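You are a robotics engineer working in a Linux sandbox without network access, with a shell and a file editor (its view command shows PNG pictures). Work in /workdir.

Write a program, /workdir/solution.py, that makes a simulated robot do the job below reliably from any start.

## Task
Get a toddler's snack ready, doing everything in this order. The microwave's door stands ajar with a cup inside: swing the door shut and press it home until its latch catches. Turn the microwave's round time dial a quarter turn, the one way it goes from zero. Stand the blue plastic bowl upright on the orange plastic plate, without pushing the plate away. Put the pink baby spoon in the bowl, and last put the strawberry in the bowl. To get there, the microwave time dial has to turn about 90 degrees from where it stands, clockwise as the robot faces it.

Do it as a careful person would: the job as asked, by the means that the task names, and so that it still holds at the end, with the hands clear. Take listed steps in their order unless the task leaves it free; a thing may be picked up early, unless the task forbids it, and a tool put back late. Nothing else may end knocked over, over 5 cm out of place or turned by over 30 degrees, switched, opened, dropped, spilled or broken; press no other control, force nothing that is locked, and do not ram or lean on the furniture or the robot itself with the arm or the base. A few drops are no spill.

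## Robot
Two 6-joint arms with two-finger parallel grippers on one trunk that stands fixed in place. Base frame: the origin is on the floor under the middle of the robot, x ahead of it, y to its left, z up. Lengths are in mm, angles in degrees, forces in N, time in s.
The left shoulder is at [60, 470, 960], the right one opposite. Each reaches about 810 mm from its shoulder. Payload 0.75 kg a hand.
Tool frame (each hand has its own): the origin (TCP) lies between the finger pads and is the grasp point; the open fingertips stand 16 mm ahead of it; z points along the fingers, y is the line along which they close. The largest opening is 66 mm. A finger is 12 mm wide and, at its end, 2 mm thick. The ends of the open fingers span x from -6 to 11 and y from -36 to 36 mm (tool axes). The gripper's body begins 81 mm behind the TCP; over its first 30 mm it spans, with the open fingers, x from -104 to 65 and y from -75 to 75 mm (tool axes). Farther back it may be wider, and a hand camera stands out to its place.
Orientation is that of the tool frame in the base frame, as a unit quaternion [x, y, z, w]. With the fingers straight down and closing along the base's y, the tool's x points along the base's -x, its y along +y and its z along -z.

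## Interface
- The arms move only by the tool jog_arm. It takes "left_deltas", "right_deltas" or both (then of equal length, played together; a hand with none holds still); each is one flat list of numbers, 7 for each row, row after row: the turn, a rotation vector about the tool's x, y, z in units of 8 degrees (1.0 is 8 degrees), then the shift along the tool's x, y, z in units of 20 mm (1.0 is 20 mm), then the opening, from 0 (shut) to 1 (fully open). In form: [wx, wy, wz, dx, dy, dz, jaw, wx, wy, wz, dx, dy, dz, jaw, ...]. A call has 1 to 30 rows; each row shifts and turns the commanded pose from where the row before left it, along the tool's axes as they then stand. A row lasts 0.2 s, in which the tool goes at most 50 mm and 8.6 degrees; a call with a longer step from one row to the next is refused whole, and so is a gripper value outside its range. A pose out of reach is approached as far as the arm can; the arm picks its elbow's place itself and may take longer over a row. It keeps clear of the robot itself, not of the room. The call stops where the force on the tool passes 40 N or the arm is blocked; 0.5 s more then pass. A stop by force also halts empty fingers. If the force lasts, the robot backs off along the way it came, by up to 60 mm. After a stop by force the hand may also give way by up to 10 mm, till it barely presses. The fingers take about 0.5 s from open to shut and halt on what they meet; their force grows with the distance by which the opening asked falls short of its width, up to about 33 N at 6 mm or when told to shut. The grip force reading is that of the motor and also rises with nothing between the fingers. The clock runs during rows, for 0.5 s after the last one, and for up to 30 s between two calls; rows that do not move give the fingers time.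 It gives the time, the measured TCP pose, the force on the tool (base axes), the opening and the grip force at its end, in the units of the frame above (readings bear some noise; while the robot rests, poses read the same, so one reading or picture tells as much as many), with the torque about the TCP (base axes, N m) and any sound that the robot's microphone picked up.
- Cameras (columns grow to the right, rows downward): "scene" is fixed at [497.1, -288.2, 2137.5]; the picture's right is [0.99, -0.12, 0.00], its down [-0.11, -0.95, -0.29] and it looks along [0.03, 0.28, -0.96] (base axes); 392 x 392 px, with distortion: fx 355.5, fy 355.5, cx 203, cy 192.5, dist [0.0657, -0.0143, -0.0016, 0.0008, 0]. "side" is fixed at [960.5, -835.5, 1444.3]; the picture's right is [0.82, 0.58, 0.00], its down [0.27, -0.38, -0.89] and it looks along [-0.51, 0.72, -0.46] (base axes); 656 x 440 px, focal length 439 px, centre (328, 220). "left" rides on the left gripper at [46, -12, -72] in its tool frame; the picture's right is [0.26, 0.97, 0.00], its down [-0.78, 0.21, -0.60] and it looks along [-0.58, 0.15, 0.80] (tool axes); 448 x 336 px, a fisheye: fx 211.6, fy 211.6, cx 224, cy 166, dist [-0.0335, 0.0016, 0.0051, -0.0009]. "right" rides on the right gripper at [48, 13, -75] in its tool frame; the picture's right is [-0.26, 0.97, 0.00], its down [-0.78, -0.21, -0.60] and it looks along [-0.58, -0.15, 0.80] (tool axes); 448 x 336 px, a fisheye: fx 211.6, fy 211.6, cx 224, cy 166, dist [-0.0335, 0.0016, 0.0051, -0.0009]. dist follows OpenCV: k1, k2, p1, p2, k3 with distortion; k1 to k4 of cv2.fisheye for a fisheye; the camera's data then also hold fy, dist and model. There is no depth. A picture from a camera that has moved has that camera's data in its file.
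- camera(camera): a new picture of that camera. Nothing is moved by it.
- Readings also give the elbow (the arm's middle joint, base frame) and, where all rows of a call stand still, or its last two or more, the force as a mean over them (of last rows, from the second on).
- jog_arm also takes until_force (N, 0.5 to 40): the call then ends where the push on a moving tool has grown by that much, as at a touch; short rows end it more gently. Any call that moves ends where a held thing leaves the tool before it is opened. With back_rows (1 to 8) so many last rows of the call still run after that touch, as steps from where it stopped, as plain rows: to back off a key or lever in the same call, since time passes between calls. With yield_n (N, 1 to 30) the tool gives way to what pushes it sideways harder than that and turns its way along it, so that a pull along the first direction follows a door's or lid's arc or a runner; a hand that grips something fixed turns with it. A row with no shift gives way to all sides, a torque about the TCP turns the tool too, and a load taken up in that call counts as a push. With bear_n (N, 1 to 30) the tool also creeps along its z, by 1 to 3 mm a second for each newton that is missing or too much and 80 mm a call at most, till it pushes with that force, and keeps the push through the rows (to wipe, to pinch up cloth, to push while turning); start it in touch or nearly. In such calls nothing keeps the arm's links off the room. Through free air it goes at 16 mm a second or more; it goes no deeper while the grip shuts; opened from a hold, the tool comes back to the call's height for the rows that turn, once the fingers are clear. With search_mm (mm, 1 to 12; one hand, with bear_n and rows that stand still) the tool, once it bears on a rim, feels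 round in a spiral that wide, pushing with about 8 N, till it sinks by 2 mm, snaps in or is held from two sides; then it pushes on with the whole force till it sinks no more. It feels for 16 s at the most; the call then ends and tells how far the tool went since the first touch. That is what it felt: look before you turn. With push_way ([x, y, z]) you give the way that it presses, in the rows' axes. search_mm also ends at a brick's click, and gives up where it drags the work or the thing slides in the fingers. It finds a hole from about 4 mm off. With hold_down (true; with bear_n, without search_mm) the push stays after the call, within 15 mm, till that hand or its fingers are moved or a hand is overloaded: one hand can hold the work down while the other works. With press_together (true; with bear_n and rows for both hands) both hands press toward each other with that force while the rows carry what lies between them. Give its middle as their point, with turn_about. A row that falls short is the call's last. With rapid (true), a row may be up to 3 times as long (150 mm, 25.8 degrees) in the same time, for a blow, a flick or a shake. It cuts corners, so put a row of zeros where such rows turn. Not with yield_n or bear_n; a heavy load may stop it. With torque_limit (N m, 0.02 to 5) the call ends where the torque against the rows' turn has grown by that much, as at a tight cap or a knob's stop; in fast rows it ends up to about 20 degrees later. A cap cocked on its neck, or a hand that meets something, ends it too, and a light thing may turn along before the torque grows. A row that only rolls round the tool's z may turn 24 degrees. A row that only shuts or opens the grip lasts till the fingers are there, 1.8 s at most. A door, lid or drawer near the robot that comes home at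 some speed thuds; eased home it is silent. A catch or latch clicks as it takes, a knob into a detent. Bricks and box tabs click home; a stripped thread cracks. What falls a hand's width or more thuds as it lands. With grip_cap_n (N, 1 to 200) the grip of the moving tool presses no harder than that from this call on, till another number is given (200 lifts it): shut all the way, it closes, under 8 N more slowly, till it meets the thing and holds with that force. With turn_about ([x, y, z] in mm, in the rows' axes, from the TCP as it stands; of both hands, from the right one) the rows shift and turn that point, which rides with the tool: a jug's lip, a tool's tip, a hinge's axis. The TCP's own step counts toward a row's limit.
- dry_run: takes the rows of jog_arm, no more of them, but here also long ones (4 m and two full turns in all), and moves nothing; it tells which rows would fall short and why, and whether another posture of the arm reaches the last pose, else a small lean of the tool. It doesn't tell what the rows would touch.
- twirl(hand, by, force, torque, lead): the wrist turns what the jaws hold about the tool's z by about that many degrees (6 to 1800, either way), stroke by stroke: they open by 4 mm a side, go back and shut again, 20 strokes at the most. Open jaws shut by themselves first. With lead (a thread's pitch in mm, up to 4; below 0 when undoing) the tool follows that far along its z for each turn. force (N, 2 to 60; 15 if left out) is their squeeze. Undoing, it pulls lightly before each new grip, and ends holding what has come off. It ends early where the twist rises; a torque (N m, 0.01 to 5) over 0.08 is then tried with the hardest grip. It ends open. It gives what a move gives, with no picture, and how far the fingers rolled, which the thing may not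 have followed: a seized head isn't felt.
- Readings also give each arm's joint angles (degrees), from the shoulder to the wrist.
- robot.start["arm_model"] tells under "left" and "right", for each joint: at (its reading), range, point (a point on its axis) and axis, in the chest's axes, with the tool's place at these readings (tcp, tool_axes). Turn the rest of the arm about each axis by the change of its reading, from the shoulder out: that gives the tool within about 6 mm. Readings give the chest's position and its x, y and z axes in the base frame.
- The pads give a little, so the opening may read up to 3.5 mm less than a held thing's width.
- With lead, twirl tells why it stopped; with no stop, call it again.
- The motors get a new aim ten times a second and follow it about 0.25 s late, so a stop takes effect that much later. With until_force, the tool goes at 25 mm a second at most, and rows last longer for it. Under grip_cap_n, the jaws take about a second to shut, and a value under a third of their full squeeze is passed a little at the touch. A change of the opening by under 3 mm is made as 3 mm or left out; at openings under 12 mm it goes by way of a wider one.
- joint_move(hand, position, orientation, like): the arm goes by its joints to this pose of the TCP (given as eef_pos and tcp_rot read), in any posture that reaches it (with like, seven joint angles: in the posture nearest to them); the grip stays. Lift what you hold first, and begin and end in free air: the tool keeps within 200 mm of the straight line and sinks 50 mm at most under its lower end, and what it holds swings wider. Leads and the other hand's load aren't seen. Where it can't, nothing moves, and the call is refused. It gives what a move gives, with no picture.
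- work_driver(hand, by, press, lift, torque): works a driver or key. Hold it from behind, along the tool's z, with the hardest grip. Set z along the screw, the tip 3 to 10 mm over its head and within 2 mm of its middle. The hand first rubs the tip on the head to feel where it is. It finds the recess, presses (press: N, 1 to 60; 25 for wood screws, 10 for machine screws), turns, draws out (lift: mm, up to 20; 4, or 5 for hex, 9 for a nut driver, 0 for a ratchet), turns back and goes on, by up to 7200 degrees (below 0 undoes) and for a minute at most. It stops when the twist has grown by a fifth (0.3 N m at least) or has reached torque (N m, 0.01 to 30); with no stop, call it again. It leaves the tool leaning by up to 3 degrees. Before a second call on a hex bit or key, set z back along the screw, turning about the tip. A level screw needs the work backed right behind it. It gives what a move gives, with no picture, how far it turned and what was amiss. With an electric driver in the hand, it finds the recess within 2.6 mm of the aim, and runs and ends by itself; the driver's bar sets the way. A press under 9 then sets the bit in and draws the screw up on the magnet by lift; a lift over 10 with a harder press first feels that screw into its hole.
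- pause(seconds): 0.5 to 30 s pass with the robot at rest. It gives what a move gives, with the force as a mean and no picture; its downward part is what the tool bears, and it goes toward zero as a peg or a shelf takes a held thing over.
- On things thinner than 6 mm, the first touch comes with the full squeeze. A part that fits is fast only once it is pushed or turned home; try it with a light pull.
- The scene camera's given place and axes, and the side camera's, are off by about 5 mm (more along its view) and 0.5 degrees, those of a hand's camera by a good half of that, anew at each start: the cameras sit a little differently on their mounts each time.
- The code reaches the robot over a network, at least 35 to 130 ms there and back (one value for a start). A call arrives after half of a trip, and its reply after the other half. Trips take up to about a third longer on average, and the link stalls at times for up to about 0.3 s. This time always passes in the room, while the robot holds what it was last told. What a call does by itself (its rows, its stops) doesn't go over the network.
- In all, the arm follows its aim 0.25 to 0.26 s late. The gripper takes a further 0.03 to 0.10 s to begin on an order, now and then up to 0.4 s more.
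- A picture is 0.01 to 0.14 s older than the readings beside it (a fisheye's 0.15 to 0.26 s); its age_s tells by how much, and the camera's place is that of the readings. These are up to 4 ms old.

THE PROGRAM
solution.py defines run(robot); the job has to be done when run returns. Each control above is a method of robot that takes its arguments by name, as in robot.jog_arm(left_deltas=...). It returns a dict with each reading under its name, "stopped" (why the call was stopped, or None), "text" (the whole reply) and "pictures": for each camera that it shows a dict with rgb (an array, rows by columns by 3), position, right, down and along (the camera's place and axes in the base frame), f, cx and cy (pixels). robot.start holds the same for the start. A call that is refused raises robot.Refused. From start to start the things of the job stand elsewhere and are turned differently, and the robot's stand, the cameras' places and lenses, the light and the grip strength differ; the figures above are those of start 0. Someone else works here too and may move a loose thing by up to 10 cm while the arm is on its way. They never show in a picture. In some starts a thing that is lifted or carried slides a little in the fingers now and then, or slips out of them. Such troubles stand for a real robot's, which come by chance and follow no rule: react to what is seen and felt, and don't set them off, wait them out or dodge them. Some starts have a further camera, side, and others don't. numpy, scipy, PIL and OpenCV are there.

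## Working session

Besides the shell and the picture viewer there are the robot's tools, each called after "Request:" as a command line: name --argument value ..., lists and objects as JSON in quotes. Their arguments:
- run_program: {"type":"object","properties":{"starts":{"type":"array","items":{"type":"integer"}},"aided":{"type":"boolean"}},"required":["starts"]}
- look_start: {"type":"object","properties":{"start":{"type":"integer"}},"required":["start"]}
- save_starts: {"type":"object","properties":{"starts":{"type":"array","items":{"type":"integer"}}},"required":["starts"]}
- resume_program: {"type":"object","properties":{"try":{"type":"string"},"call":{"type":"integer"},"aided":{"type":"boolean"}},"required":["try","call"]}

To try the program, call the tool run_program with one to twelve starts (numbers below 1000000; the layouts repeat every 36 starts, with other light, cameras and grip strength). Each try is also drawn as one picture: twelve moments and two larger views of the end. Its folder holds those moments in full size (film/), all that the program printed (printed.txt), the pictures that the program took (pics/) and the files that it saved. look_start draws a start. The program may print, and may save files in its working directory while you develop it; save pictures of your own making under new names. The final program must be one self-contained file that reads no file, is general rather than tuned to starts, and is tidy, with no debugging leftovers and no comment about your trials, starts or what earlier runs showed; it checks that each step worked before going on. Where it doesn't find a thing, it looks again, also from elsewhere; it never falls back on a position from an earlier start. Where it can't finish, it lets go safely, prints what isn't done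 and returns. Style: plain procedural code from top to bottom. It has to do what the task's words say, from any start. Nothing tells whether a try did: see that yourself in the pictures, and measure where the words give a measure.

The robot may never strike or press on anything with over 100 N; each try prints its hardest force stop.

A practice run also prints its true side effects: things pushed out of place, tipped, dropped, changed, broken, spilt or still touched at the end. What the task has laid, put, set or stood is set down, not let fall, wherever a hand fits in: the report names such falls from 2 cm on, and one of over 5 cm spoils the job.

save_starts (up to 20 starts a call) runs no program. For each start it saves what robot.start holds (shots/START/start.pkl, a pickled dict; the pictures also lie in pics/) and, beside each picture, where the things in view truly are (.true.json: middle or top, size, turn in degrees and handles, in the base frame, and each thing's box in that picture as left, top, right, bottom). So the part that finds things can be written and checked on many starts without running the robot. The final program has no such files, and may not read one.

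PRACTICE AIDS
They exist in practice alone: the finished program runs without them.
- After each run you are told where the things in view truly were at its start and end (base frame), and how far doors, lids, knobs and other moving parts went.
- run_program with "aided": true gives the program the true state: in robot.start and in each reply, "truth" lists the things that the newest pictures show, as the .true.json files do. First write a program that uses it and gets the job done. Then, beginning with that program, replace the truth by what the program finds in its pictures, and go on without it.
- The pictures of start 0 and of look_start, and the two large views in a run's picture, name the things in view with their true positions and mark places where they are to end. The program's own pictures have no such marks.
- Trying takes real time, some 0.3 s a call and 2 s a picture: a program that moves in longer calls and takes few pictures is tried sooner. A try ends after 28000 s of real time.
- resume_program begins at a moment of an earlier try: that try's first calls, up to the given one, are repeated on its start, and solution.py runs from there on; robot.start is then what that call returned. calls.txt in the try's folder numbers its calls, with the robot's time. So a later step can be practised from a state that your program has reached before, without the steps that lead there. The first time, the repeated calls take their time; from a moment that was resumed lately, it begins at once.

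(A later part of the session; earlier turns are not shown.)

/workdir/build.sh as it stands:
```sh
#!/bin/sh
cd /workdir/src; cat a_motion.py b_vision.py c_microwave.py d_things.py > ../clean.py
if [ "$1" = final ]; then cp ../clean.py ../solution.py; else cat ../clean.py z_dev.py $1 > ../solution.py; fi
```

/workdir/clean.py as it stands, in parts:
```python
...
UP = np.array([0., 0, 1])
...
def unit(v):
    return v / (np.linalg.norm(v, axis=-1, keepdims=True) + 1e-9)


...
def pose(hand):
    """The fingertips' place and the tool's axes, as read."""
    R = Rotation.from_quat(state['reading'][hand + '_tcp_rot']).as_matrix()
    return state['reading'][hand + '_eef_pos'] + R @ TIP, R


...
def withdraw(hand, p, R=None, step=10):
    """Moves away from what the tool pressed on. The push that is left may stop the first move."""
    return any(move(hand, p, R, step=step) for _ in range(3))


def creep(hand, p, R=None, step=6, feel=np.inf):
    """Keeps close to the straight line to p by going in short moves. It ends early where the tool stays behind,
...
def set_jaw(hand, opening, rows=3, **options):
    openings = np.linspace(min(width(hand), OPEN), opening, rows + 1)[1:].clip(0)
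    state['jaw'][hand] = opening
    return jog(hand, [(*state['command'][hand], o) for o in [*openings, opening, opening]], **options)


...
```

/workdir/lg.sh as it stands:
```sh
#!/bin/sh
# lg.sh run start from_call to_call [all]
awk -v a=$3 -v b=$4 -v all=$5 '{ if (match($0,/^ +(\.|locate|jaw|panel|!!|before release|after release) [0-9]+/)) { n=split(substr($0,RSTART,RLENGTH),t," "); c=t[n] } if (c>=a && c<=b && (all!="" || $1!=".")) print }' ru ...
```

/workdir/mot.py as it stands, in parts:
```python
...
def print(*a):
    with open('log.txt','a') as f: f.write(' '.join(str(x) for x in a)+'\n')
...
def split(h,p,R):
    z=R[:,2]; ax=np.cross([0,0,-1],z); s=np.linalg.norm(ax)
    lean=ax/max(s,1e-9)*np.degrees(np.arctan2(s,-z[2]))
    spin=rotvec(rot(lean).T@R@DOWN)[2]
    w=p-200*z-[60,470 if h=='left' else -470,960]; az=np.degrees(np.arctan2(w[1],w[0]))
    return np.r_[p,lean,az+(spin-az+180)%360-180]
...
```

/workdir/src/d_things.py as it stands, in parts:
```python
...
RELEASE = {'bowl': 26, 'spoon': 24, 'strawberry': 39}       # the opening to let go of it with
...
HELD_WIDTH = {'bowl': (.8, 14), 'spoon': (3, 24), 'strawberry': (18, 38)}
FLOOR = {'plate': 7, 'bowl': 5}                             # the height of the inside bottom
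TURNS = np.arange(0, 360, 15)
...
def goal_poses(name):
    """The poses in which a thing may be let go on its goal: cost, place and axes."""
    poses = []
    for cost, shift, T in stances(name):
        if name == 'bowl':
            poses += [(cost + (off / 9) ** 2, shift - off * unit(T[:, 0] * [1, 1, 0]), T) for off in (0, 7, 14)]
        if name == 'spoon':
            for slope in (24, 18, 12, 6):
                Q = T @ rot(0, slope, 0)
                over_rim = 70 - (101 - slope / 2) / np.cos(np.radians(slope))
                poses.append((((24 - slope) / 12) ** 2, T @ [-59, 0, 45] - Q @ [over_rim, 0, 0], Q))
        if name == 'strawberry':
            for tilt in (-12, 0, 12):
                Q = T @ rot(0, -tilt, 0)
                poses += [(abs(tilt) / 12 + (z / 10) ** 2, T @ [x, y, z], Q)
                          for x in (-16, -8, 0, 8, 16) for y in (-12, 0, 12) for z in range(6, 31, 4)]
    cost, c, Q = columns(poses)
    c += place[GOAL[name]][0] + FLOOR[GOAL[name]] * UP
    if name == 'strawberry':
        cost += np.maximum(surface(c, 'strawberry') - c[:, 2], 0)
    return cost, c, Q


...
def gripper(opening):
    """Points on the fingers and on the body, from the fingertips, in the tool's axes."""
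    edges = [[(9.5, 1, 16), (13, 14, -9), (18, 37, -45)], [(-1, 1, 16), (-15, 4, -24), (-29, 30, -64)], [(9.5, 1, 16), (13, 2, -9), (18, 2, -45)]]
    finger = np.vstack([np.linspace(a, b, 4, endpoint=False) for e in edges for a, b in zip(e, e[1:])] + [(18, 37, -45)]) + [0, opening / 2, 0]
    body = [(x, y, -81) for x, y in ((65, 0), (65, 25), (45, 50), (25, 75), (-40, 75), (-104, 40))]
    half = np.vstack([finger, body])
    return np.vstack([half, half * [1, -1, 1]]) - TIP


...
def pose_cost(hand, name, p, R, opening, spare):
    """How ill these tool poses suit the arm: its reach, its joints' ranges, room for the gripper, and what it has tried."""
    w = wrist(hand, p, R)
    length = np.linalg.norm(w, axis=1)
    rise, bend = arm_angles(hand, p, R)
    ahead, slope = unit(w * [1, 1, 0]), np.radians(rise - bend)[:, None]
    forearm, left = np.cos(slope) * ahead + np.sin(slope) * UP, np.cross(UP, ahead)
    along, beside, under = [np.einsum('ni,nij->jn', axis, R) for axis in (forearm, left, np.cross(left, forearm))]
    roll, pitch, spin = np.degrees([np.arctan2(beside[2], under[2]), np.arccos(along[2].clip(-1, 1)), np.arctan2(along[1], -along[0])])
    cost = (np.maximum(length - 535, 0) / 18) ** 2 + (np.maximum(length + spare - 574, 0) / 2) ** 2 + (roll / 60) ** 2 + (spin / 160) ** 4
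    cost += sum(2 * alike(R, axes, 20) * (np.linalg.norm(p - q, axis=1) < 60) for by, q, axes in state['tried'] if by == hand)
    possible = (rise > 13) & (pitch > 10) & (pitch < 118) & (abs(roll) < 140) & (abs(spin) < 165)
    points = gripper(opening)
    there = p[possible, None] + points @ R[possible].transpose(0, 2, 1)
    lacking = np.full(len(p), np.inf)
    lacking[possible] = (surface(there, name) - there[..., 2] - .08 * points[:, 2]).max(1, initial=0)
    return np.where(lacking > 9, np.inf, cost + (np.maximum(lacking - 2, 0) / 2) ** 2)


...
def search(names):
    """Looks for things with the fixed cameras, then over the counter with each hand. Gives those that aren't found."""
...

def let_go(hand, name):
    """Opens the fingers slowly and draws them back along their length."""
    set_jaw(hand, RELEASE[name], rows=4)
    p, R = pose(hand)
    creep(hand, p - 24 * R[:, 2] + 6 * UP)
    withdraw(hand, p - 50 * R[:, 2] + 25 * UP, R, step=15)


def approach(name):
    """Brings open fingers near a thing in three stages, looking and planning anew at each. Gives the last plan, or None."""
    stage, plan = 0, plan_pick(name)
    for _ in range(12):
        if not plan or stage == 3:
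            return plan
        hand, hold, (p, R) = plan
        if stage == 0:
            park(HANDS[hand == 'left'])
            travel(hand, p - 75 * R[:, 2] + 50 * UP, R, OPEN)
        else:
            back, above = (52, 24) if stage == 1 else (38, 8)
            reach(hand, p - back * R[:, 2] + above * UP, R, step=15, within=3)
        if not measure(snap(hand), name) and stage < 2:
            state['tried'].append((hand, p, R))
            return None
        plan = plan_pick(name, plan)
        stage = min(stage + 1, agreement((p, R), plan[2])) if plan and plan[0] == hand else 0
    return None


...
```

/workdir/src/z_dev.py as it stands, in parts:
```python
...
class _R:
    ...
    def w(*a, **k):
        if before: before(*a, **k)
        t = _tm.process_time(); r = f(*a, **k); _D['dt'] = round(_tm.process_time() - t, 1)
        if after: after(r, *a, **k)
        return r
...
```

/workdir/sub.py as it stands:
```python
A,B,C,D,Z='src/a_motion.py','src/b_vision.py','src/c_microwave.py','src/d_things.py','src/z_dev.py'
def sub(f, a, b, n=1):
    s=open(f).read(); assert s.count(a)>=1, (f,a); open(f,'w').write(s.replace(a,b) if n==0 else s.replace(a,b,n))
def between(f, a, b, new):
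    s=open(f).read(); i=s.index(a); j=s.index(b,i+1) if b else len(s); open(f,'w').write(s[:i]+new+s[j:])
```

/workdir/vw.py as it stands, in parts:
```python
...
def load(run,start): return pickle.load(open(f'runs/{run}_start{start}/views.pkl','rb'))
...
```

```bash
cd /workdir; W=330 ./lg.sh 017 180135 122 141 a | sed 's/ J \[[^]]*\]//; s/ b \[[^]]*\]//'; echo; W=330 ./lg.sh 017 7601 130 151 a | sed 's/ J \[[^]]*\]//; s/ b \[[^]]*\]//'
```

```text
 . 122 reach r [550.9 -1.8 1006.3] err [0.3 0.2 0.5] F [-14.7, -13.7, -0.5] w 6.8 d 507 b[568.0, 19.0, 944.0] s[559.0, 4.0, 1012.0] s[540.0, 180.0, 931.0]
 locate 123 spoon hand held (([560.3, 8.2, 1007.6]), -134, ([-0.6, -0.6, 0. ])) Tspoon=[559.0, 4.0, 1012.0] yaw 136.0 tilt 25 z[979.0, 1045.0] 0.0
 hold spoon 6.8 [13. 0.2 4.4] [1.2 0. -0.5] 
 locate 123 bowl hand (([570.3, 24. , 919.5]), 90, ([-1. , -1.2, 0. ])) Tbowl=[568.0, 19.0, 944.0] yaw -8.0 tilt 0 z[921.0, 967.0] 0.1
 plan_put spoon (([584.7, 38.1, 957. ]), 'tilt 64 toward 44', 'thing', ([24. , 24. , 38.8]), ([17., -17., -0.]), 'goal', 546)
 . 124 carry r [551.8 -1.1 1024. ] err [0.9 0.7 -3.7] F [0.0, -0.8, -8.8] w 6.8 d 513 b[568.0, 19.0, 944.0] s[559.0, 5.0, 1030.0] s[540.0, 180.0, 931.0]
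 . 125 carry r [558.2 13.8 1013. ] err [-0.6 0.5 3.8] F [-15.6, -17.1, -1.8] w 6.8 d 524 b[568.0, 19.0, 944.0] s[566.0, 20.0, 1019.0] s[540.0, 180.0, 931.0]
 . 126 reach r [558.5 13.4 1010.6] err [-0.2 0.1 1.4] F [3.7, 3.2, 6.5] w 6.8 d 523 b[568.0, 19.0, 944.0] s[566.0, 20.0, 1016.0] s[540.0, 180.0, 931.0]
 locate 127 spoon hand held (([567.9, 23.5, 1012.4]), -135, ([-0.1, 0.7, 0. ])) Tspoon=[566.0, 20.0, 1016.0] yaw 135.0 tilt 25 z[983.0, 1050.0] 0.0
 hold spoon 6.8 [13.3 0.5 4.1] [-0.3 -0.5 -0.3] 
 locate 127 bowl hand (([569.4, 20.7, 919.2]), 90, ([-1.7, -1. , 0. ])) Tbowl=[568.0, 19.0, 944.0] yaw -8.0 tilt 0 z[921.0, 967.0] 0.1
 plan_put spoon (([583.9, 34.7, 956.3]), 'tilt 63 toward 44', 'thing', ([24. , 24. , 38.8]), ([17., -17., -0.]), 'goal', 545)
 . 128 carry r [558.3 13.3 1019.5] err [-0.2 -0.1 -3.1] F [-0.8, -1.4, -10.0] w 6.8 d 527 b[568.0, 19.0, 944.0] s[566.0, 20.0, 1025.0] s[540.0, 180.0, 931.0]
 . 129 carry r [582.1 36.8 984.2] err [-1.8 2.1 3.9] F [-20.6, -18.6, -2.2] w 6.8 d 549 b[568.0, 19.0, 944.0] s[590.0, 43.0, 990.0] s[540.0, 180.0, 931.0]
 . 130 reach r [583.6 35.3 973.7] err [-0.3 0.6 0.8] F [2.8, 4.6, 6.4] w 6.8 d 548 b[568.0, 19.0, 944.0] s[592.0, 42.0, 979.0] s[540.0, 180.0, 931.0]
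 . 131 creep r [584.6 33.5 967.6] err [0.9 -1.6 -0.4] F [5.8, 4.3, 6.3] w 6.8 d 546 b[568.0, 19.0, 944.0] s[592.0, 39.0, 973.0] s[540.0, 180.0, 931.0]
 . 132 creep r [584.1 34.1 963.6] err [0.2 -0.8 1.5] F [-0.8, -2.8, 3.6] w 6.8 d 546 b[568.0, 19.0, 944.0] s[592.0, 40.0, 969.0] s[540.0, 180.0, 931.0]
 . 133 creep r [585.2 34.8 957.9] err [1.3 0.1 1.6] F [1.7, -0.2, 5.2] w 6.8 d 546 b[567.0, 18.0, 944.0] s[593.0, 41.0, 964.0] s[540.0, 180.0, 931.0]
 before release 133 Tspoon=[593.0, 41.0, 964.0] yaw 135.0 tilt 25 z[930.0, 997.0] Tbowl=[567.0, 18.0, 944.0] yaw -8.0 tilt 1 z[920.0, 969.0]
 jaw 134 24 w 23.9 grip 0.1
 . 135 creep r [583. 31.7 953.4] err [0.2 0.5 -7.7] F [22.8, 20.1, -2.7] w 23.9 d 542 b[560.0, 7.0, 944.0] s[585.0, 25.0, 958.0] s[540.0, 180.0, 931.0]
 . 136 creep r [578.8 29. 965.8] err [-0.8 0.7 1.3] F [16.9, 14.3, -3.4] w 23.9 d 539 b[560.0, 7.0, 944.0] s[585.0, 25.0, 958.0] s[540.0, 180.0, 931.0]
 . 137 creep r [574.8 25.9 966.4] err [-1.7 0.6 -1.4] F [20.1, 20.4, -2.0] w 23.9 d 534 b[560.0, 7.0, 944.0] s[585.0, 25.0, 958.0] s[540.0, 180.0, 931.0]
 . 138 creep r [574.6 21.7 971.9] err [1.3 -0.6 0.8] F [18.9, 20.9, -2.8] w 23.9 d 532 b[560.0, 7.0, 944.0] s[585.0, 25.0, 958.0] s[540.0, 180.0, 931.0]
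 . 139 creep r [571.2 18.1 975. ] err [0.9 -1.3 0.5] F [19.4, 19.4, -2.4] w 23.9 d 528 b[560.0, 7.0, 944.0] s[585.0, 25.0, 958.0] s[540.0, 180.0, 931.0]
 . 140 <genexpr> r [553.7 4.5 1005.4] err [0.4 1. 0.3] F [17.1, 17.0, -2.8] w 23.9 d 513 b[560.0, 7.0, 944.0] s[585.0, 25.0, 958.0] s[540.0, 180.0, 931.0]
 after release 140 Tspoon=[585.0, 25.0, 958.0] yaw 140.0 tilt 30 z[919.0, 996.0] Tbowl=[560.0, 7.0, 944.0] yaw 0.0 tilt 0 z[921.0, 967.0]
 . 141 travel r [553.5 4.1 1042.2] err [-0.3 -0.4 -1.1] F [-1.0, -1.2, -10.2] w 23.9 d 526 b[560.0, 7.0, 944.0] s[585.0, 25.0, 958.0] s[540.0, 180.0, 931.0]

 . 130 carry r [576. -85.4 1000.5] err [0.4 0.8 -0.4] F [18.0, 12.0, 0.8] w 7.2 d 518 b[554.0, 11.0, 944.0] s[589.0, -88.0, 1006.0] s[540.0, 180.0, 931.0]
 . 131 carry r [539.9 2.9 1018.6] err [-0.7 0.9 0.1] F [1.0, -0.5, 4.8] w 7.2 d 510 b[554.0, 11.0, 944.0] s[555.0, -1.0, 1030.0] s[540.0, 180.0, 931.0]
 . 132 reach r [540.1 2. 1017.3] err [-0.4 0. -1.2] F [3.3, -1.2, 1.9] w 7.2 d 510 b[554.0, 11.0, 944.0] s[555.0, -1.0, 1029.0] s[540.0, 180.0, 931.0]
 locate 133 spoon hand held (([546.9, 12.2, 1016.5]), -123, ([-0.5, 2.5, 0. ])) Tspoon=[555.0, -1.0, 1028.0] yaw 146.0 tilt 23 z[998.0, 1059.0] 0.0
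 hold spoon 7.2 [11.4 -0.2 4.5] [-2.6 -1.7 1.8] 
 locate 133 bowl hand (([547.5, 25.3, 912.3]), 0, ([2.9, 2.3, 0. ])) Tbowl=[554.0, 11.0, 944.0] yaw 65.0 tilt 0 z[921.0, 967.0] 0.1
 plan_put spoon (([557.9, 43.9, 954.8]), 'tilt 64 toward 63', 'thing', ([16.8, 29.1, 41.7]), ([15.6, -9. , -0. ]), 'goal', 543)
 . 134 carry r [540.7 2. 1028.9] err [0.6 -0. -1.1] F [-0.4, 1.4, -8.3] w 7.2 d 514 b[554.0, 11.0, 944.0] s[555.0, -1.0, 1040.0] s[540.0, 180.0, 931.0]
 . 135 carry r [540.8 12.7 1000. ] err [-1. 1. 1.9] F [-15.0, -10.0, 0.7] w 7.2 d 520 b[554.0, 11.0, 944.0] s[556.0, 10.0, 1012.0] s[540.0, 180.0, 931.0]
 . 136 reach r [541.5 11.5 997.7] err [-0.3 -0.2 -0.4] F [-2.7, -0.6, 2.3] w 7.2 d 519 b[554.0, 11.0, 944.0] s[557.0, 9.0, 1009.0] s[540.0, 180.0, 931.0]
 locate 137 spoon hand held (([548.1, 22.5, 997.5]), -120, ([-0.7, 0.3, 0. ])) Tspoon=[556.0, 9.0, 1009.0] yaw 149.0 tilt 22 z[979.0, 1039.0] 0.1
 hold spoon 7.2 [12.1 -0.3 4.3] [0.1 -0.8 -0.2] 
 locate 137 bowl hand (([544.7, 24.2, 911.8]), 0, ([2.8, 3. , 0. ])) Tbowl=[554.0, 11.0, 944.0] yaw 65.0 tilt 0 z[921.0, 967.0] 0.1
 plan_put spoon (([554.8, 42.3, 953.8]), 'tilt 64 toward 63', 'thing', ([16.8, 29.1, 41.7]), ([15.6, -9. , -0. ]), 'goal', 540)
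 . 138 carry r [542.1 11.9 1006.1] err [0.6 0.4 -2.5] F [0.1, 0.9, -8.9] w 7.2 d 522 b[554.0, 11.0, 944.0] s[557.0, 9.0, 1018.0] s[540.0, 180.0, 931.0]
 . 139 carry r [554.3 40.9 978.9] err [-0.5 -1.4 2.2] F [-16.5, -14.0, 0.9] w 7.2 d 544 b[554.0, 11.0, 944.0] s[569.0, 38.0, 990.0] s[540.0, 180.0, 931.0]
 . 140 reach r [555.6 41.8 970.6] err [0.8 -0.5 0.5] F [5.2, 2.5, 5.1] w 7.2 d 544 b[554.0, 11.0, 944.0] s[571.0, 39.0, 982.0] s[540.0, 180.0, 931.0]
 . 141 creep r [555.1 42.5 964.3] err [-0.2 0.5 -0.7] F [-5.5, -4.2, 2.7] w 7.2 d 543 b[554.0, 11.0, 944.0] s[571.0, 40.0, 975.0] s[540.0, 180.0, 931.0]
 . 142 creep r [554.5 42.9 961.6] err [-0.6 0.7 2.2] F [2.4, 2.6, 5.0] w 7.2 d 542 b[554.0, 11.0, 944.0] s[570.0, 40.0, 973.0] s[540.0, 180.0, 931.0]
 . 143 creep r [554.9 42.4 954.2] err [0.1 0.2 0.4] F [6.5, 3.8, 5.0] w 7.2 d 539 b[555.0, 9.0, 945.0] s[571.0, 39.0, 966.0] s[540.0, 180.0, 931.0]
 before release 143 Tspoon=[571.0, 39.0, 966.0] yaw 148.0 tilt 23 z[935.0, 997.0] Tbowl=[555.0, 9.0, 945.0] yaw 64.0 tilt 2 z[919.0, 971.0]
 jaw 144 24 w 24.0 grip 0.0
 . 145 creep r [551.8 39.3 951.8] err [-0.2 1.7 -1.1] F [17.1, 13.6, -5.9] w 24.0 d 536 b[549.0, -1.0, 944.0] s[565.0, 25.0, 958.0] s[540.0, 180.0, 931.0]
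 . 146 creep r [551. 33.4 955.8] err [0.9 -0.4 -0.4] F [17.4, 15.3, -6.1] w 24.0 d 532 b[550.0, -3.0, 944.0] s[565.0, 22.0, 958.0] s[540.0, 180.0, 931.0]
 . 147 creep r [548.9 29.3 960.3] err [0.7 -0.6 0.7] F [16.5, 14.2, -6.1] w 24.0 d 529 b[550.0, -3.0, 944.0] s[565.0, 22.0, 958.0] s[540.0, 180.0, 931.0]
 . 148 creep r [546.4 26.6 962.3] err [0.2 0.5 -0.6] F [17.5, 13.7, -5.9] w 24.0 d 526 b[550.0, -3.0, 944.0] s[565.0, 22.0, 958.0] s[540.0, 180.0, 931.0]
 . 149 creep r [544.3 21.5 966. ] err [-0. -0.8 -0.3] F [16.5, 14.0, -5.9] w 24.0 d 522 b[550.0, -3.0, 944.0] s[565.0, 22.0, 958.0] s[540.0, 180.0, 931.0]
 . 150 <genexpr> r [533.7 2.8 996.7] err [-0.1 1.2 -0.3] F [16.6, 12.4, -5.0] w 24.0 d 510 b[550.0, -3.0, 944.0] s[565.0, 22.0, 958.0] s[540.0, 180.0, 931.0]
 after release 150 Tspoon=[565.0, 22.0, 958.0] yaw 143.0 tilt 30 z[919.0, 996.0] Tbowl=[550.0, -3.0, 944.0] yaw 62.0 tilt 0 z[921.0, 967.0]
 . 151 travel r [532.8 1.4 1056.4] err [-1. -1.4 1.8] F [-0.9, -0.7, -8.0] w 24.0 d 528 b[550.0, -3.0, 944.0] s[565.0, 22.0, 958.0] s[540.0, 180.0, 931.0]
```

```bash
cd /workdir; W=330 ./lg.sh 017 188417 263 283 a | sed 's/ J \[[^]]*\]//; s/ b \[[^]]*\]//'; echo; W=330 ./lg.sh 017 119092 286 302 a | sed 's/ J \[[^]]*\]//; s/ b \[[^]]*\]//'
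```

```text
 . 263 carry l [569.4 104.6 1011.8] err [-0.2 0.5 0.4] F [-15.7, 13.6, -4.7] w 27.9 d 514 b[594.0, 81.0, 944.0] s[572.0, 61.0, 958.0] s[562.0, 113.0, 1025.0]
 . 264 reach l [570.4 103.8 1010.8] err [0.8 -0.3 -0.6] F [-15.9, 12.6, -3.9] w 27.9 d 514 b[594.0, 81.0, 944.0] s[572.0, 61.0, 958.0] s[563.0, 112.0, 1024.0]
 locate 265 bowl hand (([595. , 74.1, 915.2]), 30, ([-4.9, 2.1, 0. ])) Tbowl=[594.0, 81.0, 944.0] yaw 10.0 tilt 0 z[921.0, 967.0] 0.1
 plan_put strawberry (([609.5, 79.6, 946.2]), 'tilt 47 toward -30', 'thing', ([12.9, 6.4, 23. ]), ([-6. , -10.4, 0. ]), 'goal', 537)
 . 266 carry l [581.5 95.4 993.2] err [0.5 -0.7 1.2] F [-10.7, 7.9, 0.1] w 27.9 d 521 b[594.0, 81.0, 944.0] s[572.0, 61.0, 958.0] s[574.0, 105.0, 1007.0]
 . 267 reach l [580.8 95.1 991.7] err [-0.2 -1. -0.2] F [19.3, -15.4, 1.2] w 27.9 d 520 b[594.0, 81.0, 944.0] s[572.0, 61.0, 958.0] s[574.0, 104.0, 1005.0]
 locate 268 bowl hand (([594.1, 74.5, 914.9]), 30, ([-4.9, 2.1, 0. ])) Tbowl=[594.0, 81.0, 944.0] yaw 10.0 tilt 0 z[921.0, 967.0] 0.1
 plan_put strawberry (([608.6, 80. , 946. ]), 'tilt 47 toward -30', 'thing', ([12.9, 6.4, 23. ]), ([-6. , -10.4, 0. ]), 'goal', 536)
 . 269 carry l [580.8 95.2 1005. ] err [-0. 0.1 2.3] F [11.1, -7.4, -2.0] w 27.9 d 523 b[594.0, 81.0, 944.0] s[572.0, 61.0, 958.0] s[573.0, 104.0, 1019.0]
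 . 270 carry l [608.6 79.1 968.5] err [0. -0.9 -0.5] F [-21.0, 15.2, -4.4] w 27.9 d 544 b[594.0, 81.0, 944.0] s[572.0, 61.0, 958.0] s[602.0, 89.0, 982.0]
 . 271 reach l [608.9 80. 968.2] err [0.3 -0.1 -0.8] F [21.3, -17.3, 1.6] w 27.9 d 543 b[594.0, 81.0, 944.0] s[572.0, 61.0, 958.0] s[602.0, 90.0, 982.0]
 . 272 creep l [607.3 81.7 959.2] err [-1.5 1.8 -3.4] F [6.9, -5.4, 6.7] w 27.9 d 539 b[594.0, 81.0, 944.0] s[572.0, 61.0, 958.0] s[601.0, 91.0, 973.0]
 . 273 creep l [609.2 79.8 957.9] err [0.5 -0.2 0.9] F [-19.7, 14.1, -2.2] w 27.9 d 540 b[594.0, 81.0, 944.0] s[572.0, 61.0, 958.0] s[603.0, 90.0, 971.0]
 . 274 creep l [609.9 79.6 952.8] err [1.3 -0.4 1.3] F [6.1, -3.5, 6.2] w 27.9 d 539 b[594.0, 81.0, 944.0] s[572.0, 61.0, 958.0] s[603.0, 90.0, 966.0]
 . 275 creep l [608.8 80.8 945.6] err [0.2 0.8 -0.3] F [7.2, -3.8, 7.3] w 27.9 d 535 b[594.0, 83.0, 945.0] s[568.0, 66.0, 960.0] s[603.0, 91.0, 959.0]
 before release 275 Tstrawberry=[603.0, 91.0, 959.0] yaw -91.0 tilt 11 z[939.0, 979.0] Tbowl=[594.0, 83.0, 945.0] yaw 9.0 tilt 3 z[920.0, 971.0]
 jaw 276 39 w 38.7 grip 0.0
 . 277 creep l [607. 83. 951.] err [1. -0.1 1.9] F [20.2, -14.6, -2.2] w 38.7 d 533 b[590.0, 92.0, 944.0] s[562.0, 76.0, 959.0] s[615.0, 91.0, 944.0]
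 . 278 creep l [602.6 85.4 953. ] err [-0.3 0.6 -0.6] F [20.5, -14.6, 0.3] w 38.7 d 530 b[590.0, 92.0, 944.0] s[562.0, 76.0, 959.0] s[615.0, 91.0, 944.0]
 . 279 creep l [600.9 85.7 958.9] err [1. -0.9 0.8] F [19.4, -14.6, -2.0] w 38.7 d 530 b[590.0, 92.0, 944.0] s[562.0, 76.0, 959.0] s[615.0, 91.0, 944.0]
 . 280 creep l [596.6 87.7 963.1] err [-0.3 -0.6 0.6] F [19.7, -14.5, 0.4] w 38.7 d 526 b[590.0, 92.0, 944.0] s[562.0, 76.0, 959.0] s[615.0, 91.0, 944.0]
 . 281 creep l [592.8 90.4 966. ] err [-1. 0.3 -1. ] F [19.5, -14.1, -0.2] w 38.7 d 523 b[590.0, 92.0, 944.0] s[562.0, 76.0, 959.0] s[615.0, 91.0, 944.0]
 . 282 <genexpr> l [577.4 99.2 1003. ] err [0.2 -0.4 -0.6] F [12.7, -7.0, -2.2] w 38.7 d 521 b[590.0, 92.0, 944.0] s[562.0, 76.0, 959.0] s[615.0, 91.0, 944.0]
 after release 282 Tstrawberry=[615.0, 91.0, 944.0] yaw -72.0 tilt 41 z[918.0, 969.0] Tbowl=[590.0, 92.0, 944.0] yaw 3.0 tilt 0 z[921.0, 967.0]
 . 283 travel l [576.1 98.5 1039.5] err [-1.3 -0.7 1.9] F [4.1, -2.1, -6.1] w 38.7 d 534 b[590.0, 92.0, 944.0] s[562.0, 76.0, 959.0] s[615.0, 91.0, 944.0]

 . 286 reach l [579.9 104.6 1008.3] err [0.6 -0.2 0.1] F [-13.3, 11.1, -3.3] w 27.2 d 520 b[608.0, 65.0, 944.0] s[590.0, 38.0, 958.0] s[562.0, 93.0, 1029.0]
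 locate 287 bowl hand (([624.7, 79.9, 907.3]), 30, ([-2. , -4.8, 0. ])) Tbowl=[608.0, 65.0, 944.0] yaw -64.0 tilt 0 z[921.0, 967.0] 0.1
 plan_put strawberry (([632.3, 89.4, 938.4]), 'tilt 47 toward -30', 'thing', ([6. , 10.4, 23. ]), ([-6. , -10.4, 0. ]), 'goal', 548)
 . 288 carry l [601.2 104.2 983.7] err [-2.6 -1.6 -0.3] F [-15.5, 10.3, -1.9] w 27.2 d 529 b[608.0, 65.0, 944.0] s[590.0, 38.0, 958.0] s[583.0, 92.0, 1005.0]
 . 289 reach l [604.4 105.3 984.3] err [0.6 -0.6 0.2] F [-8.8, 4.5, 0.4] w 27.2 d 530 b[608.0, 65.0, 944.0] s[590.0, 38.0, 958.0] s[587.0, 94.0, 1005.0]
 locate 290 bowl hand (([623.2, 79.3, 908. ]), 30, ([-2.1, -5. , 0. ])) Tbowl=[608.0, 65.0, 944.0] yaw -64.0 tilt 0 z[921.0, 967.0] 0.1
 plan_put strawberry (([630.7, 88.8, 939.1]), 'tilt 47 toward -30', 'thing', ([6. , 10.4, 23. ]), ([-6. , -10.4, 0. ]), 'goal', 547)
 . 291 carry l [604.8 105.5 996.4] err [0.4 0.2 0.1] F [-0.8, -0.8, -7.9] w 27.2 d 535 b[608.0, 65.0, 944.0] s[590.0, 38.0, 958.0] s[588.0, 94.0, 1018.0]
 . 292 carry l [629.4 88.9 963.1] err [-1.3 0.1 0. ] F [-17.6, 11.7, -2.1] w 27.2 d 553 b[608.0, 65.0, 944.0] s[590.0, 38.0, 958.0] s[612.0, 77.0, 984.0]
 . 293 reach l [631. 88.5 962.3] err [0.3 -0.3 -0.8] F [-18.0, 11.4, -0.8] w 27.2 d 554 b[608.0, 65.0, 944.0] s[590.0, 38.0, 958.0] s[613.0, 77.0, 983.0]
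 . 294 creep l [630.7 88.5 956.4] err [-0.3 -0.1 -0.2] F [1.6, -0.6, 5.0] w 27.2 d 551 b[608.0, 65.0, 944.0] s[590.0, 38.0, 958.0] s[613.0, 77.0, 977.0]
 . 295 creep l [631.9 88.9 950.9] err [1. 0.2 0.2] F [2.6, -2.1, 4.9] w 27.2 d 550 b[608.0, 65.0, 944.0] s[590.0, 38.0, 958.0] s[614.0, 77.0, 972.0]
 . 296 creep l [631.4 89.8 943.3] err [0.6 1. -1.7] F [-7.8, 4.8, 0.7] w 27.2 d 548 b[608.0, 65.0, 944.0] s[590.0, 38.0, 958.0] s[613.0, 77.0, 964.0]
 . 297 creep l [631.2 90.6 940.4] err [0.4 1.8 1.3] F [-4.5, 3.8, 3.1] w 27.2 d 548 b[608.0, 66.0, 945.0] s[589.0, 40.0, 960.0] s[613.0, 78.0, 961.0]
 before release 297 Tstrawberry=[613.0, 78.0, 961.0] yaw -92.0 tilt 12 z[941.0, 982.0] Tbowl=[608.0, 66.0, 945.0] yaw -64.0 tilt 2 z[920.0, 970.0]
 jaw 298 39 w 39.4 grip 0.0
 . 299 creep l [628.6 91.9 944.9] err [0.8 1.2 0.1] F [16.8, -11.8, -3.5] w 39.4 d 545 b[608.0, 74.0, 944.0] s[587.0, 44.0, 960.0] s[608.0, 90.0, 944.0]
 . 300 creep l [624.6 93.7 948.5] err [-0.2 1.2 -0.7] F [8.4, -5.4, -5.0] w 39.4 d 542 b[608.0, 74.0, 944.0] s[587.0, 44.0, 960.0] s[608.0, 90.0, 944.0]
 . 301 creep l [622. 94.1 954.1] err [0.3 -0.1 0.4] F [18.6, -13.1, -1.0] w 39.4 d 540 b[608.0, 74.0, 944.0] s[587.0, 44.0, 960.0] s[608.0, 90.0, 944.0]
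 . 302 creep l [619.1 94.9 959.3] err [0.4 -1.1 1.1] F [18.2, -10.9, -1.9] w 39.4 d 539 b[608.0, 74.0, 944.0] s[587.0, 44.0, 960.0] s[608.0, 90.0, 944.0]
```

```bash
cd /workdir; cat p1.py; ls shots | wc -l; nproc
```

```text
import pickle,json,glob,os,time,sys
import numpy as np
from clean import *
np.set_printoptions(precision=0,suppress=True,linewidth=200)
N={'plastic bowl':'bowl','plastic plate':'plate','baby spoon':'spoon','strawberry':'strawberry'}
def ax(R): return f't{np.degrees(np.arccos(-R[2, 2])):.0f}/{heading(R[:, 2]):.0f}'
def layout(n):
    T={}
    for f in glob.glob(f'shots/{n}/pics/*.true.json'):
        for t in json.load(open(f))['things']:
            if 'centre' in t: T[t['name']]=t
    place.clear(); state.update(counter=915,dial=np.array(T['microwave time dial']['centre'])+[7,0,0])
    for k,v in N.items(): place[v]=(np.array([*T[k]['centre'][:2],915.]),rot(0,0,T[k]['yaw']+90))
    state.update(tried=[],reading={h+k:v for h in HANDS for k,v in (('_tcp_rot',[0,1,0,0]),('_eef_pos',SHOULDER[h]+[215,0,200]))})
def simulate():
    out=''
    for name in('bowl','spoon','strawberry'):
        out+=' | '
        for k in range(4):
            pl=plan_pick(name)
            if not pl: out+='NONE'; break
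            hand,hold,(p,R)=pl
            w=plan_put(hand,name,hold)
            out+=f"{hand[0]} x{hold[0][0]:.0f} {ax(hold[1])} {ax(R)} d{np.linalg.norm(wrist(hand,p,R)):.0f}>{ax(w[0][1])} d{np.linalg.norm(wrist(hand,*w[0])):.0f} "+('' if w[2] else f'RELAY{w[1][0][:2]} ')
            out+=f' z{w[1][0][2]-place["bowl"][0][2]:.0f}' if name=='strawberry' and w[2] else ''
            c,Q=w[1]; T=rot(0,0,heading(Q[:,0]))
            if name=='spoon' and w[2]: note(name,place['bowl'][0]+T@[-30,0,33],T@rot(0,28,0))
            else: note(name,c,T)
            if w[2]: break
    return out
if __name__=='__main__':
  for n in [int(a) for a in sys.argv[1:]] or sorted(int(x) for x in os.listdir('shots')):
    if not os.path.exists(f'shots/{n}/start.pkl'): continue
    layout(n); t=time.time(); print(n,simulate(),round(time.time()-t,1))
34
2
```

```bash
cd /workdir; python3 p1.py > /tmp/plan_before.txt; cat > /tmp/ed.py <<'EOF'
from sub import *
sub(D, '''            poses += [(cost + (off / 9) ** 2, shift - off * unit(T[:, 0] * [1, 1, 0]), T) for off in (0, 7, 14)]
''', '''            poses += [(cost + ((off + 6) / 12) ** 2, shift - off * unit(T[:, 0] * [1, 1, 0]), T) for off in (-6, 0, 7, 13)]
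''')
sub(D, '''- .08 * points[:, 2]).max''', '''- ROOM[name] * points[:, 2]).max''')
sub(D, '''FLOOR = {'plate': 7''', '''ROOM = {'bowl': .08, 'spoon': .17, 'strawberry': .08}       # room under the gripper, for each mm behind its tips
FLOOR = {'plate': 7''')
EOF
PYTHONPATH=. python3 /tmp/ed.py; ./build.sh; python3 p1.py > /tmp/plan_after.txt; python3 - <<'EOF'
a=open('/tmp/plan_before.txt').read().splitlines(); b=open('/tmp/plan_after.txt').read().splitlines()
print(sum(x.count('RELAY') for x in a), sum(x.count('RELAY') for x in b), sum('NONE' in x for x in b))
for x,y in zip(a,b):
    X,Y=x.split('|'),y.split('|')
    if X[2]!=Y[2] and [w for w in X[2].split() if w[0] in 'txlrR']!=[w for w in Y[2].split() if w[0] in 'txlrR'] or x.count('RELAY')!=y.count('RELAY'): print(X[0], X[1].count('RELAY'), X[2], X[3][-12:]); print('   ',Y[1].count('RELAY'), Y[2], Y[3][-12:])
EOF
```

```text
25 26 0
4   1  r x-50 t48/0 t48/76 d450>t42/45 d578   551  z23 1.5
    1  r x-50 t48/0 t48/76 d450>t48/-15 d570 RELAY[560. -50.] l x-50 t48/0 t48/-27 d546>t30/-30 d539   542  z23 2.0
5   0  r x8 t40/180 t40/-38 d560>t64/45 d541   552  z23 1.2
    0  r x8 t48/180 t48/-50 d575>t66/30 d545   555  z23 1.2
15   0  r x8 t15/180 t15/76 d497>t39/30 d547   506  z19 1.1
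    0  r x8 t30/180 t30/76 d503>t54/30 d503   512  z19 1.1
32   0  r x8 t40/180 t40/26 d386>t40/105 d567 RELAY[510. -70.] l x-50 t40/0 t40/-75 d555>t16/-30 d540   537  z19 2.1
    0  r x-50 t48/180 t48/26 d415>t48/120 d571 RELAY[ 510. -130.] l x-50 t48/0 t48/-60 d555>t24/-30 d516   542  z19 2.0
33   1  r x8 t48/180 t48/-58 d500>t48/105 d554 RELAY[510. -80.] l x-50 t40/0 t40/-75 d561>t16/-30 d539   535  z19 2.6
    1  r x8 t0/180 t0/-58 d543>t0/-75 d507 RELAY[ 525. -360.] r x-50 t48/0 t48/105 d537>t42/45 d567   549  z19 2.5
35   0  r x-50 t40/0 t40/31 d378>t34/45 d538   539  z19 1.3
    0  r x-50 t48/0 t48/31 d354>t36/45 d535   534  z19 1.3
```

```bash
cd /workdir; cat > t31.py <<'EOF'
import glob,re,sys,numpy as np
for name in ('spoon','strawberry'):
  rows=[]
  for d in sorted(glob.glob('runs/01[2-9]_*')+glob.glob('runs/02*')):
    if d.startswith('runs/015') or (sys.argv[1:] and d[5:8] not in sys.argv[1:]): continue
    L=open(d+'/log.txt').read().splitlines()
    P=B=None; offs={}; plan=None; hold=None
    for l in L:
        l=l.replace('array','')
        m=re.match(r' +locate \d+ (plate|bowl) fixed +\(\(\[([^\]]*)\]',l)
        if m:
            v=np.array([float(x) for x in m[2].split(',')])[:2]
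            if m[1]=='plate': P=v
            else: B=v
        m=re.match(r'# served (\d)',l)
        if m: offs[int(m[1])]=B-P if int(m[1]) not in offs else offs[int(m[1])]
        if l.startswith('  plan_put '+name) and 'goal' in l: plan=l
        if l.startswith('  plan_pick '+name): hold=l
    k=2 if name=='spoon' else 3
    if k in offs and k-1 in offs:
        t=re.search(r"tilt (\d+) toward (-?\d+)', 'thing', \(\[([^\]]*)\]\), \(\[([^\]]*)\]",plan)
        h=re.search(r"\(\[([^\]]*)\]\), 'tilt (\d+) toward (-?\d+)",hold)
        mv=offs[k]-offs[k-1]; a=np.radians(float(t[2]))
        rows.append((round(float(np.linalg.norm(mv))), f"fw {mv@[np.cos(a),np.sin(a)]:.0f} sd {mv@[-np.sin(a),np.cos(a)]:.0f}", d[5:].replace('_start',':'), 'x'+h[1].split(',')[0].strip(), 't'+h[2]+'/'+h[3], 'put t'+t[1]+'/'+t[2], 'z'+t[3].split(',')[2].strip(), 'slope %.0f'%np.linalg.norm([float(x) for x in t[4].split(',')])))
  print(name,len(rows))
  for r in sorted(rows,reverse=True)[:26]: print('  ',*r)
EOF
python3 t31.py
```

```text
spoon 47
   17 fw -16 sd -6 014:7601 x8. t40/180 put t62/46 z38.8 slope 24
   16 fw -15 sd -2 017:7601 x8. t48/180 put t64/63 z41.7 slope 18
   15 fw -14 sd -6 014:18440 x8. t40/180 put t65/44 z38.8 slope 24
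   15 fw -13 sd 7 014:13579 x8. t30/180 put t57/44 z38.8 slope 24
   14 fw -14 sd -3 017:180135 x8. t40/180 put t63/44 z38.8 slope 24
   14 fw -14 sd -0 014:180135 x8. t40/180 put t64/44 z38.8 slope 24
   7 fw 7 sd -0 017:13579 x8. t30/180 put t57/44 z38.8 slope 24
   3 fw 2 sd -2 014:54016 x8. t40/180 put t59/43 z41.7 slope 18
   3 fw -3 sd 2 012:104 x-50. t40/0 put t19/-26 z38.8 slope 24
   2 fw 2 sd 0 016:196736 x-50. t40/0 put t17/-32 z38.8 slope 24
   2 fw 2 sd 0 014:280000 x8. t40/180 put t57/46 z41.7 slope 18
   2 fw 1 sd 1 012:93 x-50. t48/0 put t41/50 z47. slope 6
   2 fw -2 sd 1 014:432071 x-50. t40/0 put t31/52 z47. slope 6
   2 fw -2 sd 0 016:188417 x-50. t48/0 put t30/-30 z41.7 slope 18
   2 fw -2 sd -0 017:188417 x-50. t48/0 put t42/43 z47. slope 6
   2 fw -2 sd -0 014:80010 x-50. t48/0 put t36/45 z44.4 slope 12
   2 fw -2 sd -0 014:108059 x-50. t48/0 put t32/48 z47. slope 6
   2 fw -2 sd -0 012:97 x-50. t48/0 put t26/-28 z38.8 slope 24
   2 fw -2 sd -0 012:74 x-50. t48/0 put t42/-38 z38.8 slope 24
   2 fw -2 sd -0 012:106 x-50. t48/0 put t35/-29 z44.4 slope 12
   1 fw 1 sd 1 012:92 x8. t15/180 put t37/37 z38.8 slope 24
   1 fw 1 sd 0 016:202282 x-50. t48/0 put t30/-27 z41.7 slope 18
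   1 fw 1 sd -0 013:48 x8. t30/180 put t55/30 z38.8 slope 24
   1 fw 1 sd -0 012:84 x8. t30/180 put t54/28 z38.8 slope 24
   1 fw 0 sd 1 016:199509 x-50. t40/0 put t19/-32 z41.7 slope 18
   1 fw -1 sd 1 016:169006 x-50. t48/0 put t28/-28 z41.7 slope 18
strawberry 47
   24 fw -24 sd 2 016:119092 x4.2 t45/0 put t45/-30 z23. slope 0
   14 fw -14 sd 2 014:180135 x3.4 t35/0 put t47/-45 z23. slope 12
   12 fw -12 sd -0 016:196736 x3.4 t35/0 put t35/-60 z19. slope 0
   12 fw -10 sd 5 012:101 x4.2 t45/0 put t45/-30 z23. slope 0
   11 fw -9 sd -5 014:54016 x4.2 t45/0 put t45/-45 z23. slope 0
   11 fw -11 sd -4 016:138503 x3.4 t35/0 put t35/-30 z23. slope 0
   11 fw -11 sd -0 016:188417 x3.4 t35/0 put t47/-30 z23. slope 12
   9 fw -9 sd 3 016:199509 x3.4 t35/0 put t35/-60 z19. slope 0
   9 fw -9 sd 2 013:73 x4.7 t52/0 put t64/-45 z31. slope 12
   9 fw -5 sd 8 017:119092 x3.4 t35/0 put t47/-30 z23. slope 12
   8 fw -7 sd 4 017:188417 x3.4 t35/0 put t47/-30 z23. slope 12
   8 fw -3 sd 8 012:74 x4.2 t45/0 put t45/-30 z23. slope 0
   7 fw -7 sd 2 014:7601 x3.4 t35/0 put t47/-60 z23. slope 12
   7 fw -6 sd -2 014:108059 x3.4 t35/0 put t47/-30 z23. slope 12
   6 fw -6 sd -2 014:900003 x4.2 t45/0 put t45/-45 z23. slope 0
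   6 fw -5 sd 3 017:13579 x4.2 t45/0 put t57/-45 z27. slope 12
   6 fw -5 sd 3 014:80010 x3.4 t35/0 put t47/-30 z23. slope 12
   6 fw -2 sd -6 017:180135 x3.4 t35/0 put t47/-45 z23. slope 12
   5 fw 2 sd -5 014:432071 x3.4 t35/0 put t35/-30 z19. slope 0
   5 fw -5 sd 1 012:85 x3.4 t35/0 put t47/-30 z23. slope 12
   5 fw -4 sd 3 014:720000 x4.2 t45/0 put t57/-30 z23. slope 12
   5 fw -4 sd 3 014:280000 x4.2 t45/0 put t45/-45 z23. slope 0
   5 fw -3 sd -4 016:166233 x3.4 t35/0 put t35/-30 z19. slope 0
   5 fw -1 sd 5 016:113546 x4.2 t45/0 put t45/-30 z23. slope 0
   4 fw 2 sd 4 012:106 x4.2 t45/0 put t57/-30 z23. slope 12
   4 fw 1 sd -3 012:97 x3.4 t35/0 put t35/-30 z23. slope 0
```

```bash
cd /workdir; cat > /tmp/ed.py <<'EOF'
from sub import *
sub(D, '''- ROOM[name] * points[:, 2]).max''', '''- .08 * points[:, 2]).max''')
sub(D, '''ROOM = {'bowl': .08, 'spoon': .17, 'strawberry': .08}       # room under the gripper, for each mm behind its tips
''', '')
between(D, '''    edges = [[(9.5, 1, 16)''', '''    body = [''', '''    edges = [[(9.5, 1, 16), (14, 14, -9), (24, 37, -45)], [(9.5, 1, 16), (14, 2, -9), (24, 2, -45)],
             [(-1, 1, 16), (-15, 4, -24), (-29, 30, -64)]]
    finger = np.vstack([np.linspace(a, b, 4, endpoint=False) for e in edges for a, b in zip(e, e[1:])] + [edges[0][-1]])
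    finger += [0, opening / 2, 0]
''')
between(D, '''def let_go''', '''def approach''', '''def let_go(hand, name):
    """Opens the fingers slowly and draws them away: along the bowl's wall, or upward from the other things."""
    set_jaw(hand, RELEASE[name], rows=4)
    p, R = pose(hand)
    away = -R[:, 2] if name == 'bowl' else unit(3 * UP - R[:, 2])
    creep(hand, p + 24 * away + 6 * UP)
    withdraw(hand, p + 50 * away + 25 * UP, R, step=15)


''')
EOF
PYTHONPATH=. python3 /tmp/ed.py; ./build.sh; python3 p1.py > /tmp/plan_after.txt; cat > /tmp/cmp.py <<'EOF'
a=open('/tmp/plan_before.txt').read().splitlines(); b=open('/tmp/plan_after.txt').read().splitlines()
print(sum(x.count('RELAY') for x in a), sum(x.count('RELAY') for x in b), sum('NONE' in x for x in b))
print([x.split()[-2] for x in a]); print([x.split()[-2] for x in b])
for x,y in zip(a,b):
    X,Y=x.split('|'),y.split('|')
    if X[2]!=Y[2] and [w for w in X[2].split() if w[0] in 'txlrR']!=[w for w in Y[2].split() if w[0] in 'txlrR'] or x.count('RELAY')!=y.count('RELAY') or '>t6' in Y[2] or '>t5' in Y[2]: print(X[0], X[1].count('RELAY'), X[2], X[3][-12:]); print('   ',Y[1].count('RELAY'), Y[2], Y[3][-12:])
EOF
python3 /tmp/cmp.py
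```

```text
25 26 0
['z23', 'z31', 'z23', 'z23', 'z23', 'z23', 'z19', 'z27', 'z19', 'z19', 'z23', 'z23', 'z19', 'z23', 'z23', 'z19', 'z23', 'z23', 'z19', 'z19', 'z19', 'z23', 'z23', 'z23', 'z23', 'z23', 'z23', 'z23', 'z23', 'z23', 'z19', 'z19', 'z23', 'z19']
['z23', 'z35', 'z23', 'z23', 'z23', 'z23', 'z19', 'z27', 'z19', 'z19', 'z23', 'z23', 'z23', 'z23', 'z23', 'z19', 'z23', 'z27', 'z19', 'z19', 'z19', 'z23', 'z23', 'z23', 'z23', 'z23', 'z23', 'z23', 'z23', 'z23', 'z19', 'z19', 'z27', 'z19']
4   1  r x-50 t48/0 t48/76 d450>t42/45 d578   551  z23 1.5
    1  r x-50 t48/0 t48/76 d450>t48/-15 d570 RELAY[560. -50.] l x-50 t48/0 t48/-27 d546>t30/-30 d539   542  z23 1.8
5   0  r x8 t40/180 t40/-38 d560>t64/45 d541   552  z23 1.2
    0  r x8 t48/180 t48/-50 d575>t66/30 d545   555  z23 1.2
6   0  r x8 t30/180 t30/-54 d478>t54/30 d501   525  z19 1.8
    0  r x8 t30/180 t30/-54 d478>t54/30 d507   531  z19 1.7
7   0  r x8 t30/180 t30/-15 d542>t54/45 d543   546  z27 1.0
    0  r x8 t30/180 t30/-15 d542>t54/45 d543   555  z27 1.0
8   0  r x8 t40/180 t40/41 d497>t64/45 d560   550  z19 1.5
    0  r x8 t48/180 t48/41 d473>t66/45 d555   550  z19 1.5
12   0  r x8 t30/180 t30/39 d505>t54/30 d515   524  z19 1.2
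    0  r x8 t30/180 t30/39 d505>t54/30 d521   533  z23 1.4
14   0  r x8 t40/180 t40/53 d490>t64/45 d545   531  z23 1.1
    0  r x8 t40/180 t40/53 d490>t64/45 d548   534  z23 1.3
15   0  r x8 t15/180 t15/76 d497>t39/30 d547   506  z19 1.1
    0  r x8 t30/180 t30/76 d503>t54/30 d503   512  z19 1.2
16   0  r x8 t40/180 t40/-7 d494>t64/45 d542   537  z23 1.2
    0  r x8 t40/180 t40/-7 d494>t64/45 d545   532  z23 1.3
26   0  r x8 t30/180 t30/-96 d485>t54/45 d526   541  z23 1.2
    0  r x8 t30/180 t30/-96 d485>t54/45 d532   541  z23 1.2
27   0  r x8 t40/180 t40/-5 d433>t64/45 d551   547  z23 1.1
    0  r x8 t40/180 t40/-5 d433>t64/45 d551   547  z23 1.3
28   0  r x8 t40/180 t40/-56 d493>t58/45 d551   552  z23 1.0
    0  r x8 t40/180 t40/-56 d493>t58/45 d554   547  z23 1.1
30   0  r x8 t30/180 t30/-19 d519>t54/30 d530   528  z23 1.3
    0  r x8 t30/180 t30/-19 d519>t54/30 d536   534  z23 1.3
32   0  r x8 t40/180 t40/26 d386>t40/105 d567 RELAY[510. -70.] l x-50 t40/0 t40/-75 d555>t16/-30 d540   537  z19 2.1
    0  r x-50 t48/180 t48/26 d415>t48/120 d571 RELAY[ 510. -130.] l x-50 t48/0 t48/-60 d555>t24/-30 d516   542  z19 2.2
35   0  r x-50 t40/0 t40/31 d378>t34/45 d538   539  z19 1.3
    0  r x-50 t48/0 t48/31 d354>t36/45 d535   534  z19 1.2
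```

```bash
cd /workdir; ls runs/017_start7601/film runs/017_start180135/film; grep -n "^14[2-6]\b" runs/017_start7601/calls.txt | cut -c1-120; python3 - <<'EOF'
import pickle,numpy as np
for s,r in (('7601',range(142,147)),('180135',range(132,137))):
    c=pickle.load(open(f'runs/017_start{s}/calls.pkl','rb'))
    for i in r: print(s,i,c[i][2]['time_s'],c[i][2]['right_eef_pos'],c[i][2]['right_width'])
from PIL import Image
print(Image.open('runs/017_start7601/film/'+sorted(__import__('os').listdir('runs/017_start7601/film'))[3]).size)
EOF
```

```text
runs/017_start180135/film:
00_0s.png
01_27s.png
02_50s.png
03_73s.png
04_85s.png
05_107s.png
06_128s.png
07_140s.png
08_174s.png
09_198s.png
10_233s.png
11_250s.png

runs/017_start7601/film:
00_0s.png
01_25s.png
02_50s.png
03_80s.png
04_92s.png
05_117s.png
06_146s.png
07_156s.png
08_194s.png
09_228s.png
10_268s.png
11_288s.png
142:142 210.2 s jog_arm
143:143 211.5 s jog_arm
144:144 213.6 s jog_arm
145:145 214.8 s jog_arm
146:146 216.0 s jog_arm
7601 142 210.2 [549.0, 31.6, 972.3] 7.2
7601 143 211.5 [549.3, 31.1, 964.8] 7.2
7601 144 213.6 [548.5, 30.2, 960.3] 24.0
7601 145 214.8 [546.3, 28.1, 962.5] 24.0
7601 146 216.0 [545.5, 22.2, 966.6] 24.0
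180135 132 180.8 [575.0, 25.5, 974.4] 6.8
180135 133 181.9 [576.1, 26.2, 968.6] 6.8
180135 134 184.9 [576.7, 25.6, 968.5] 23.9
180135 135 186.1 [573.9, 23.2, 964.2] 23.9
180135 136 187.7 [569.7, 20.4, 976.5] 23.9
(640, 400)
```

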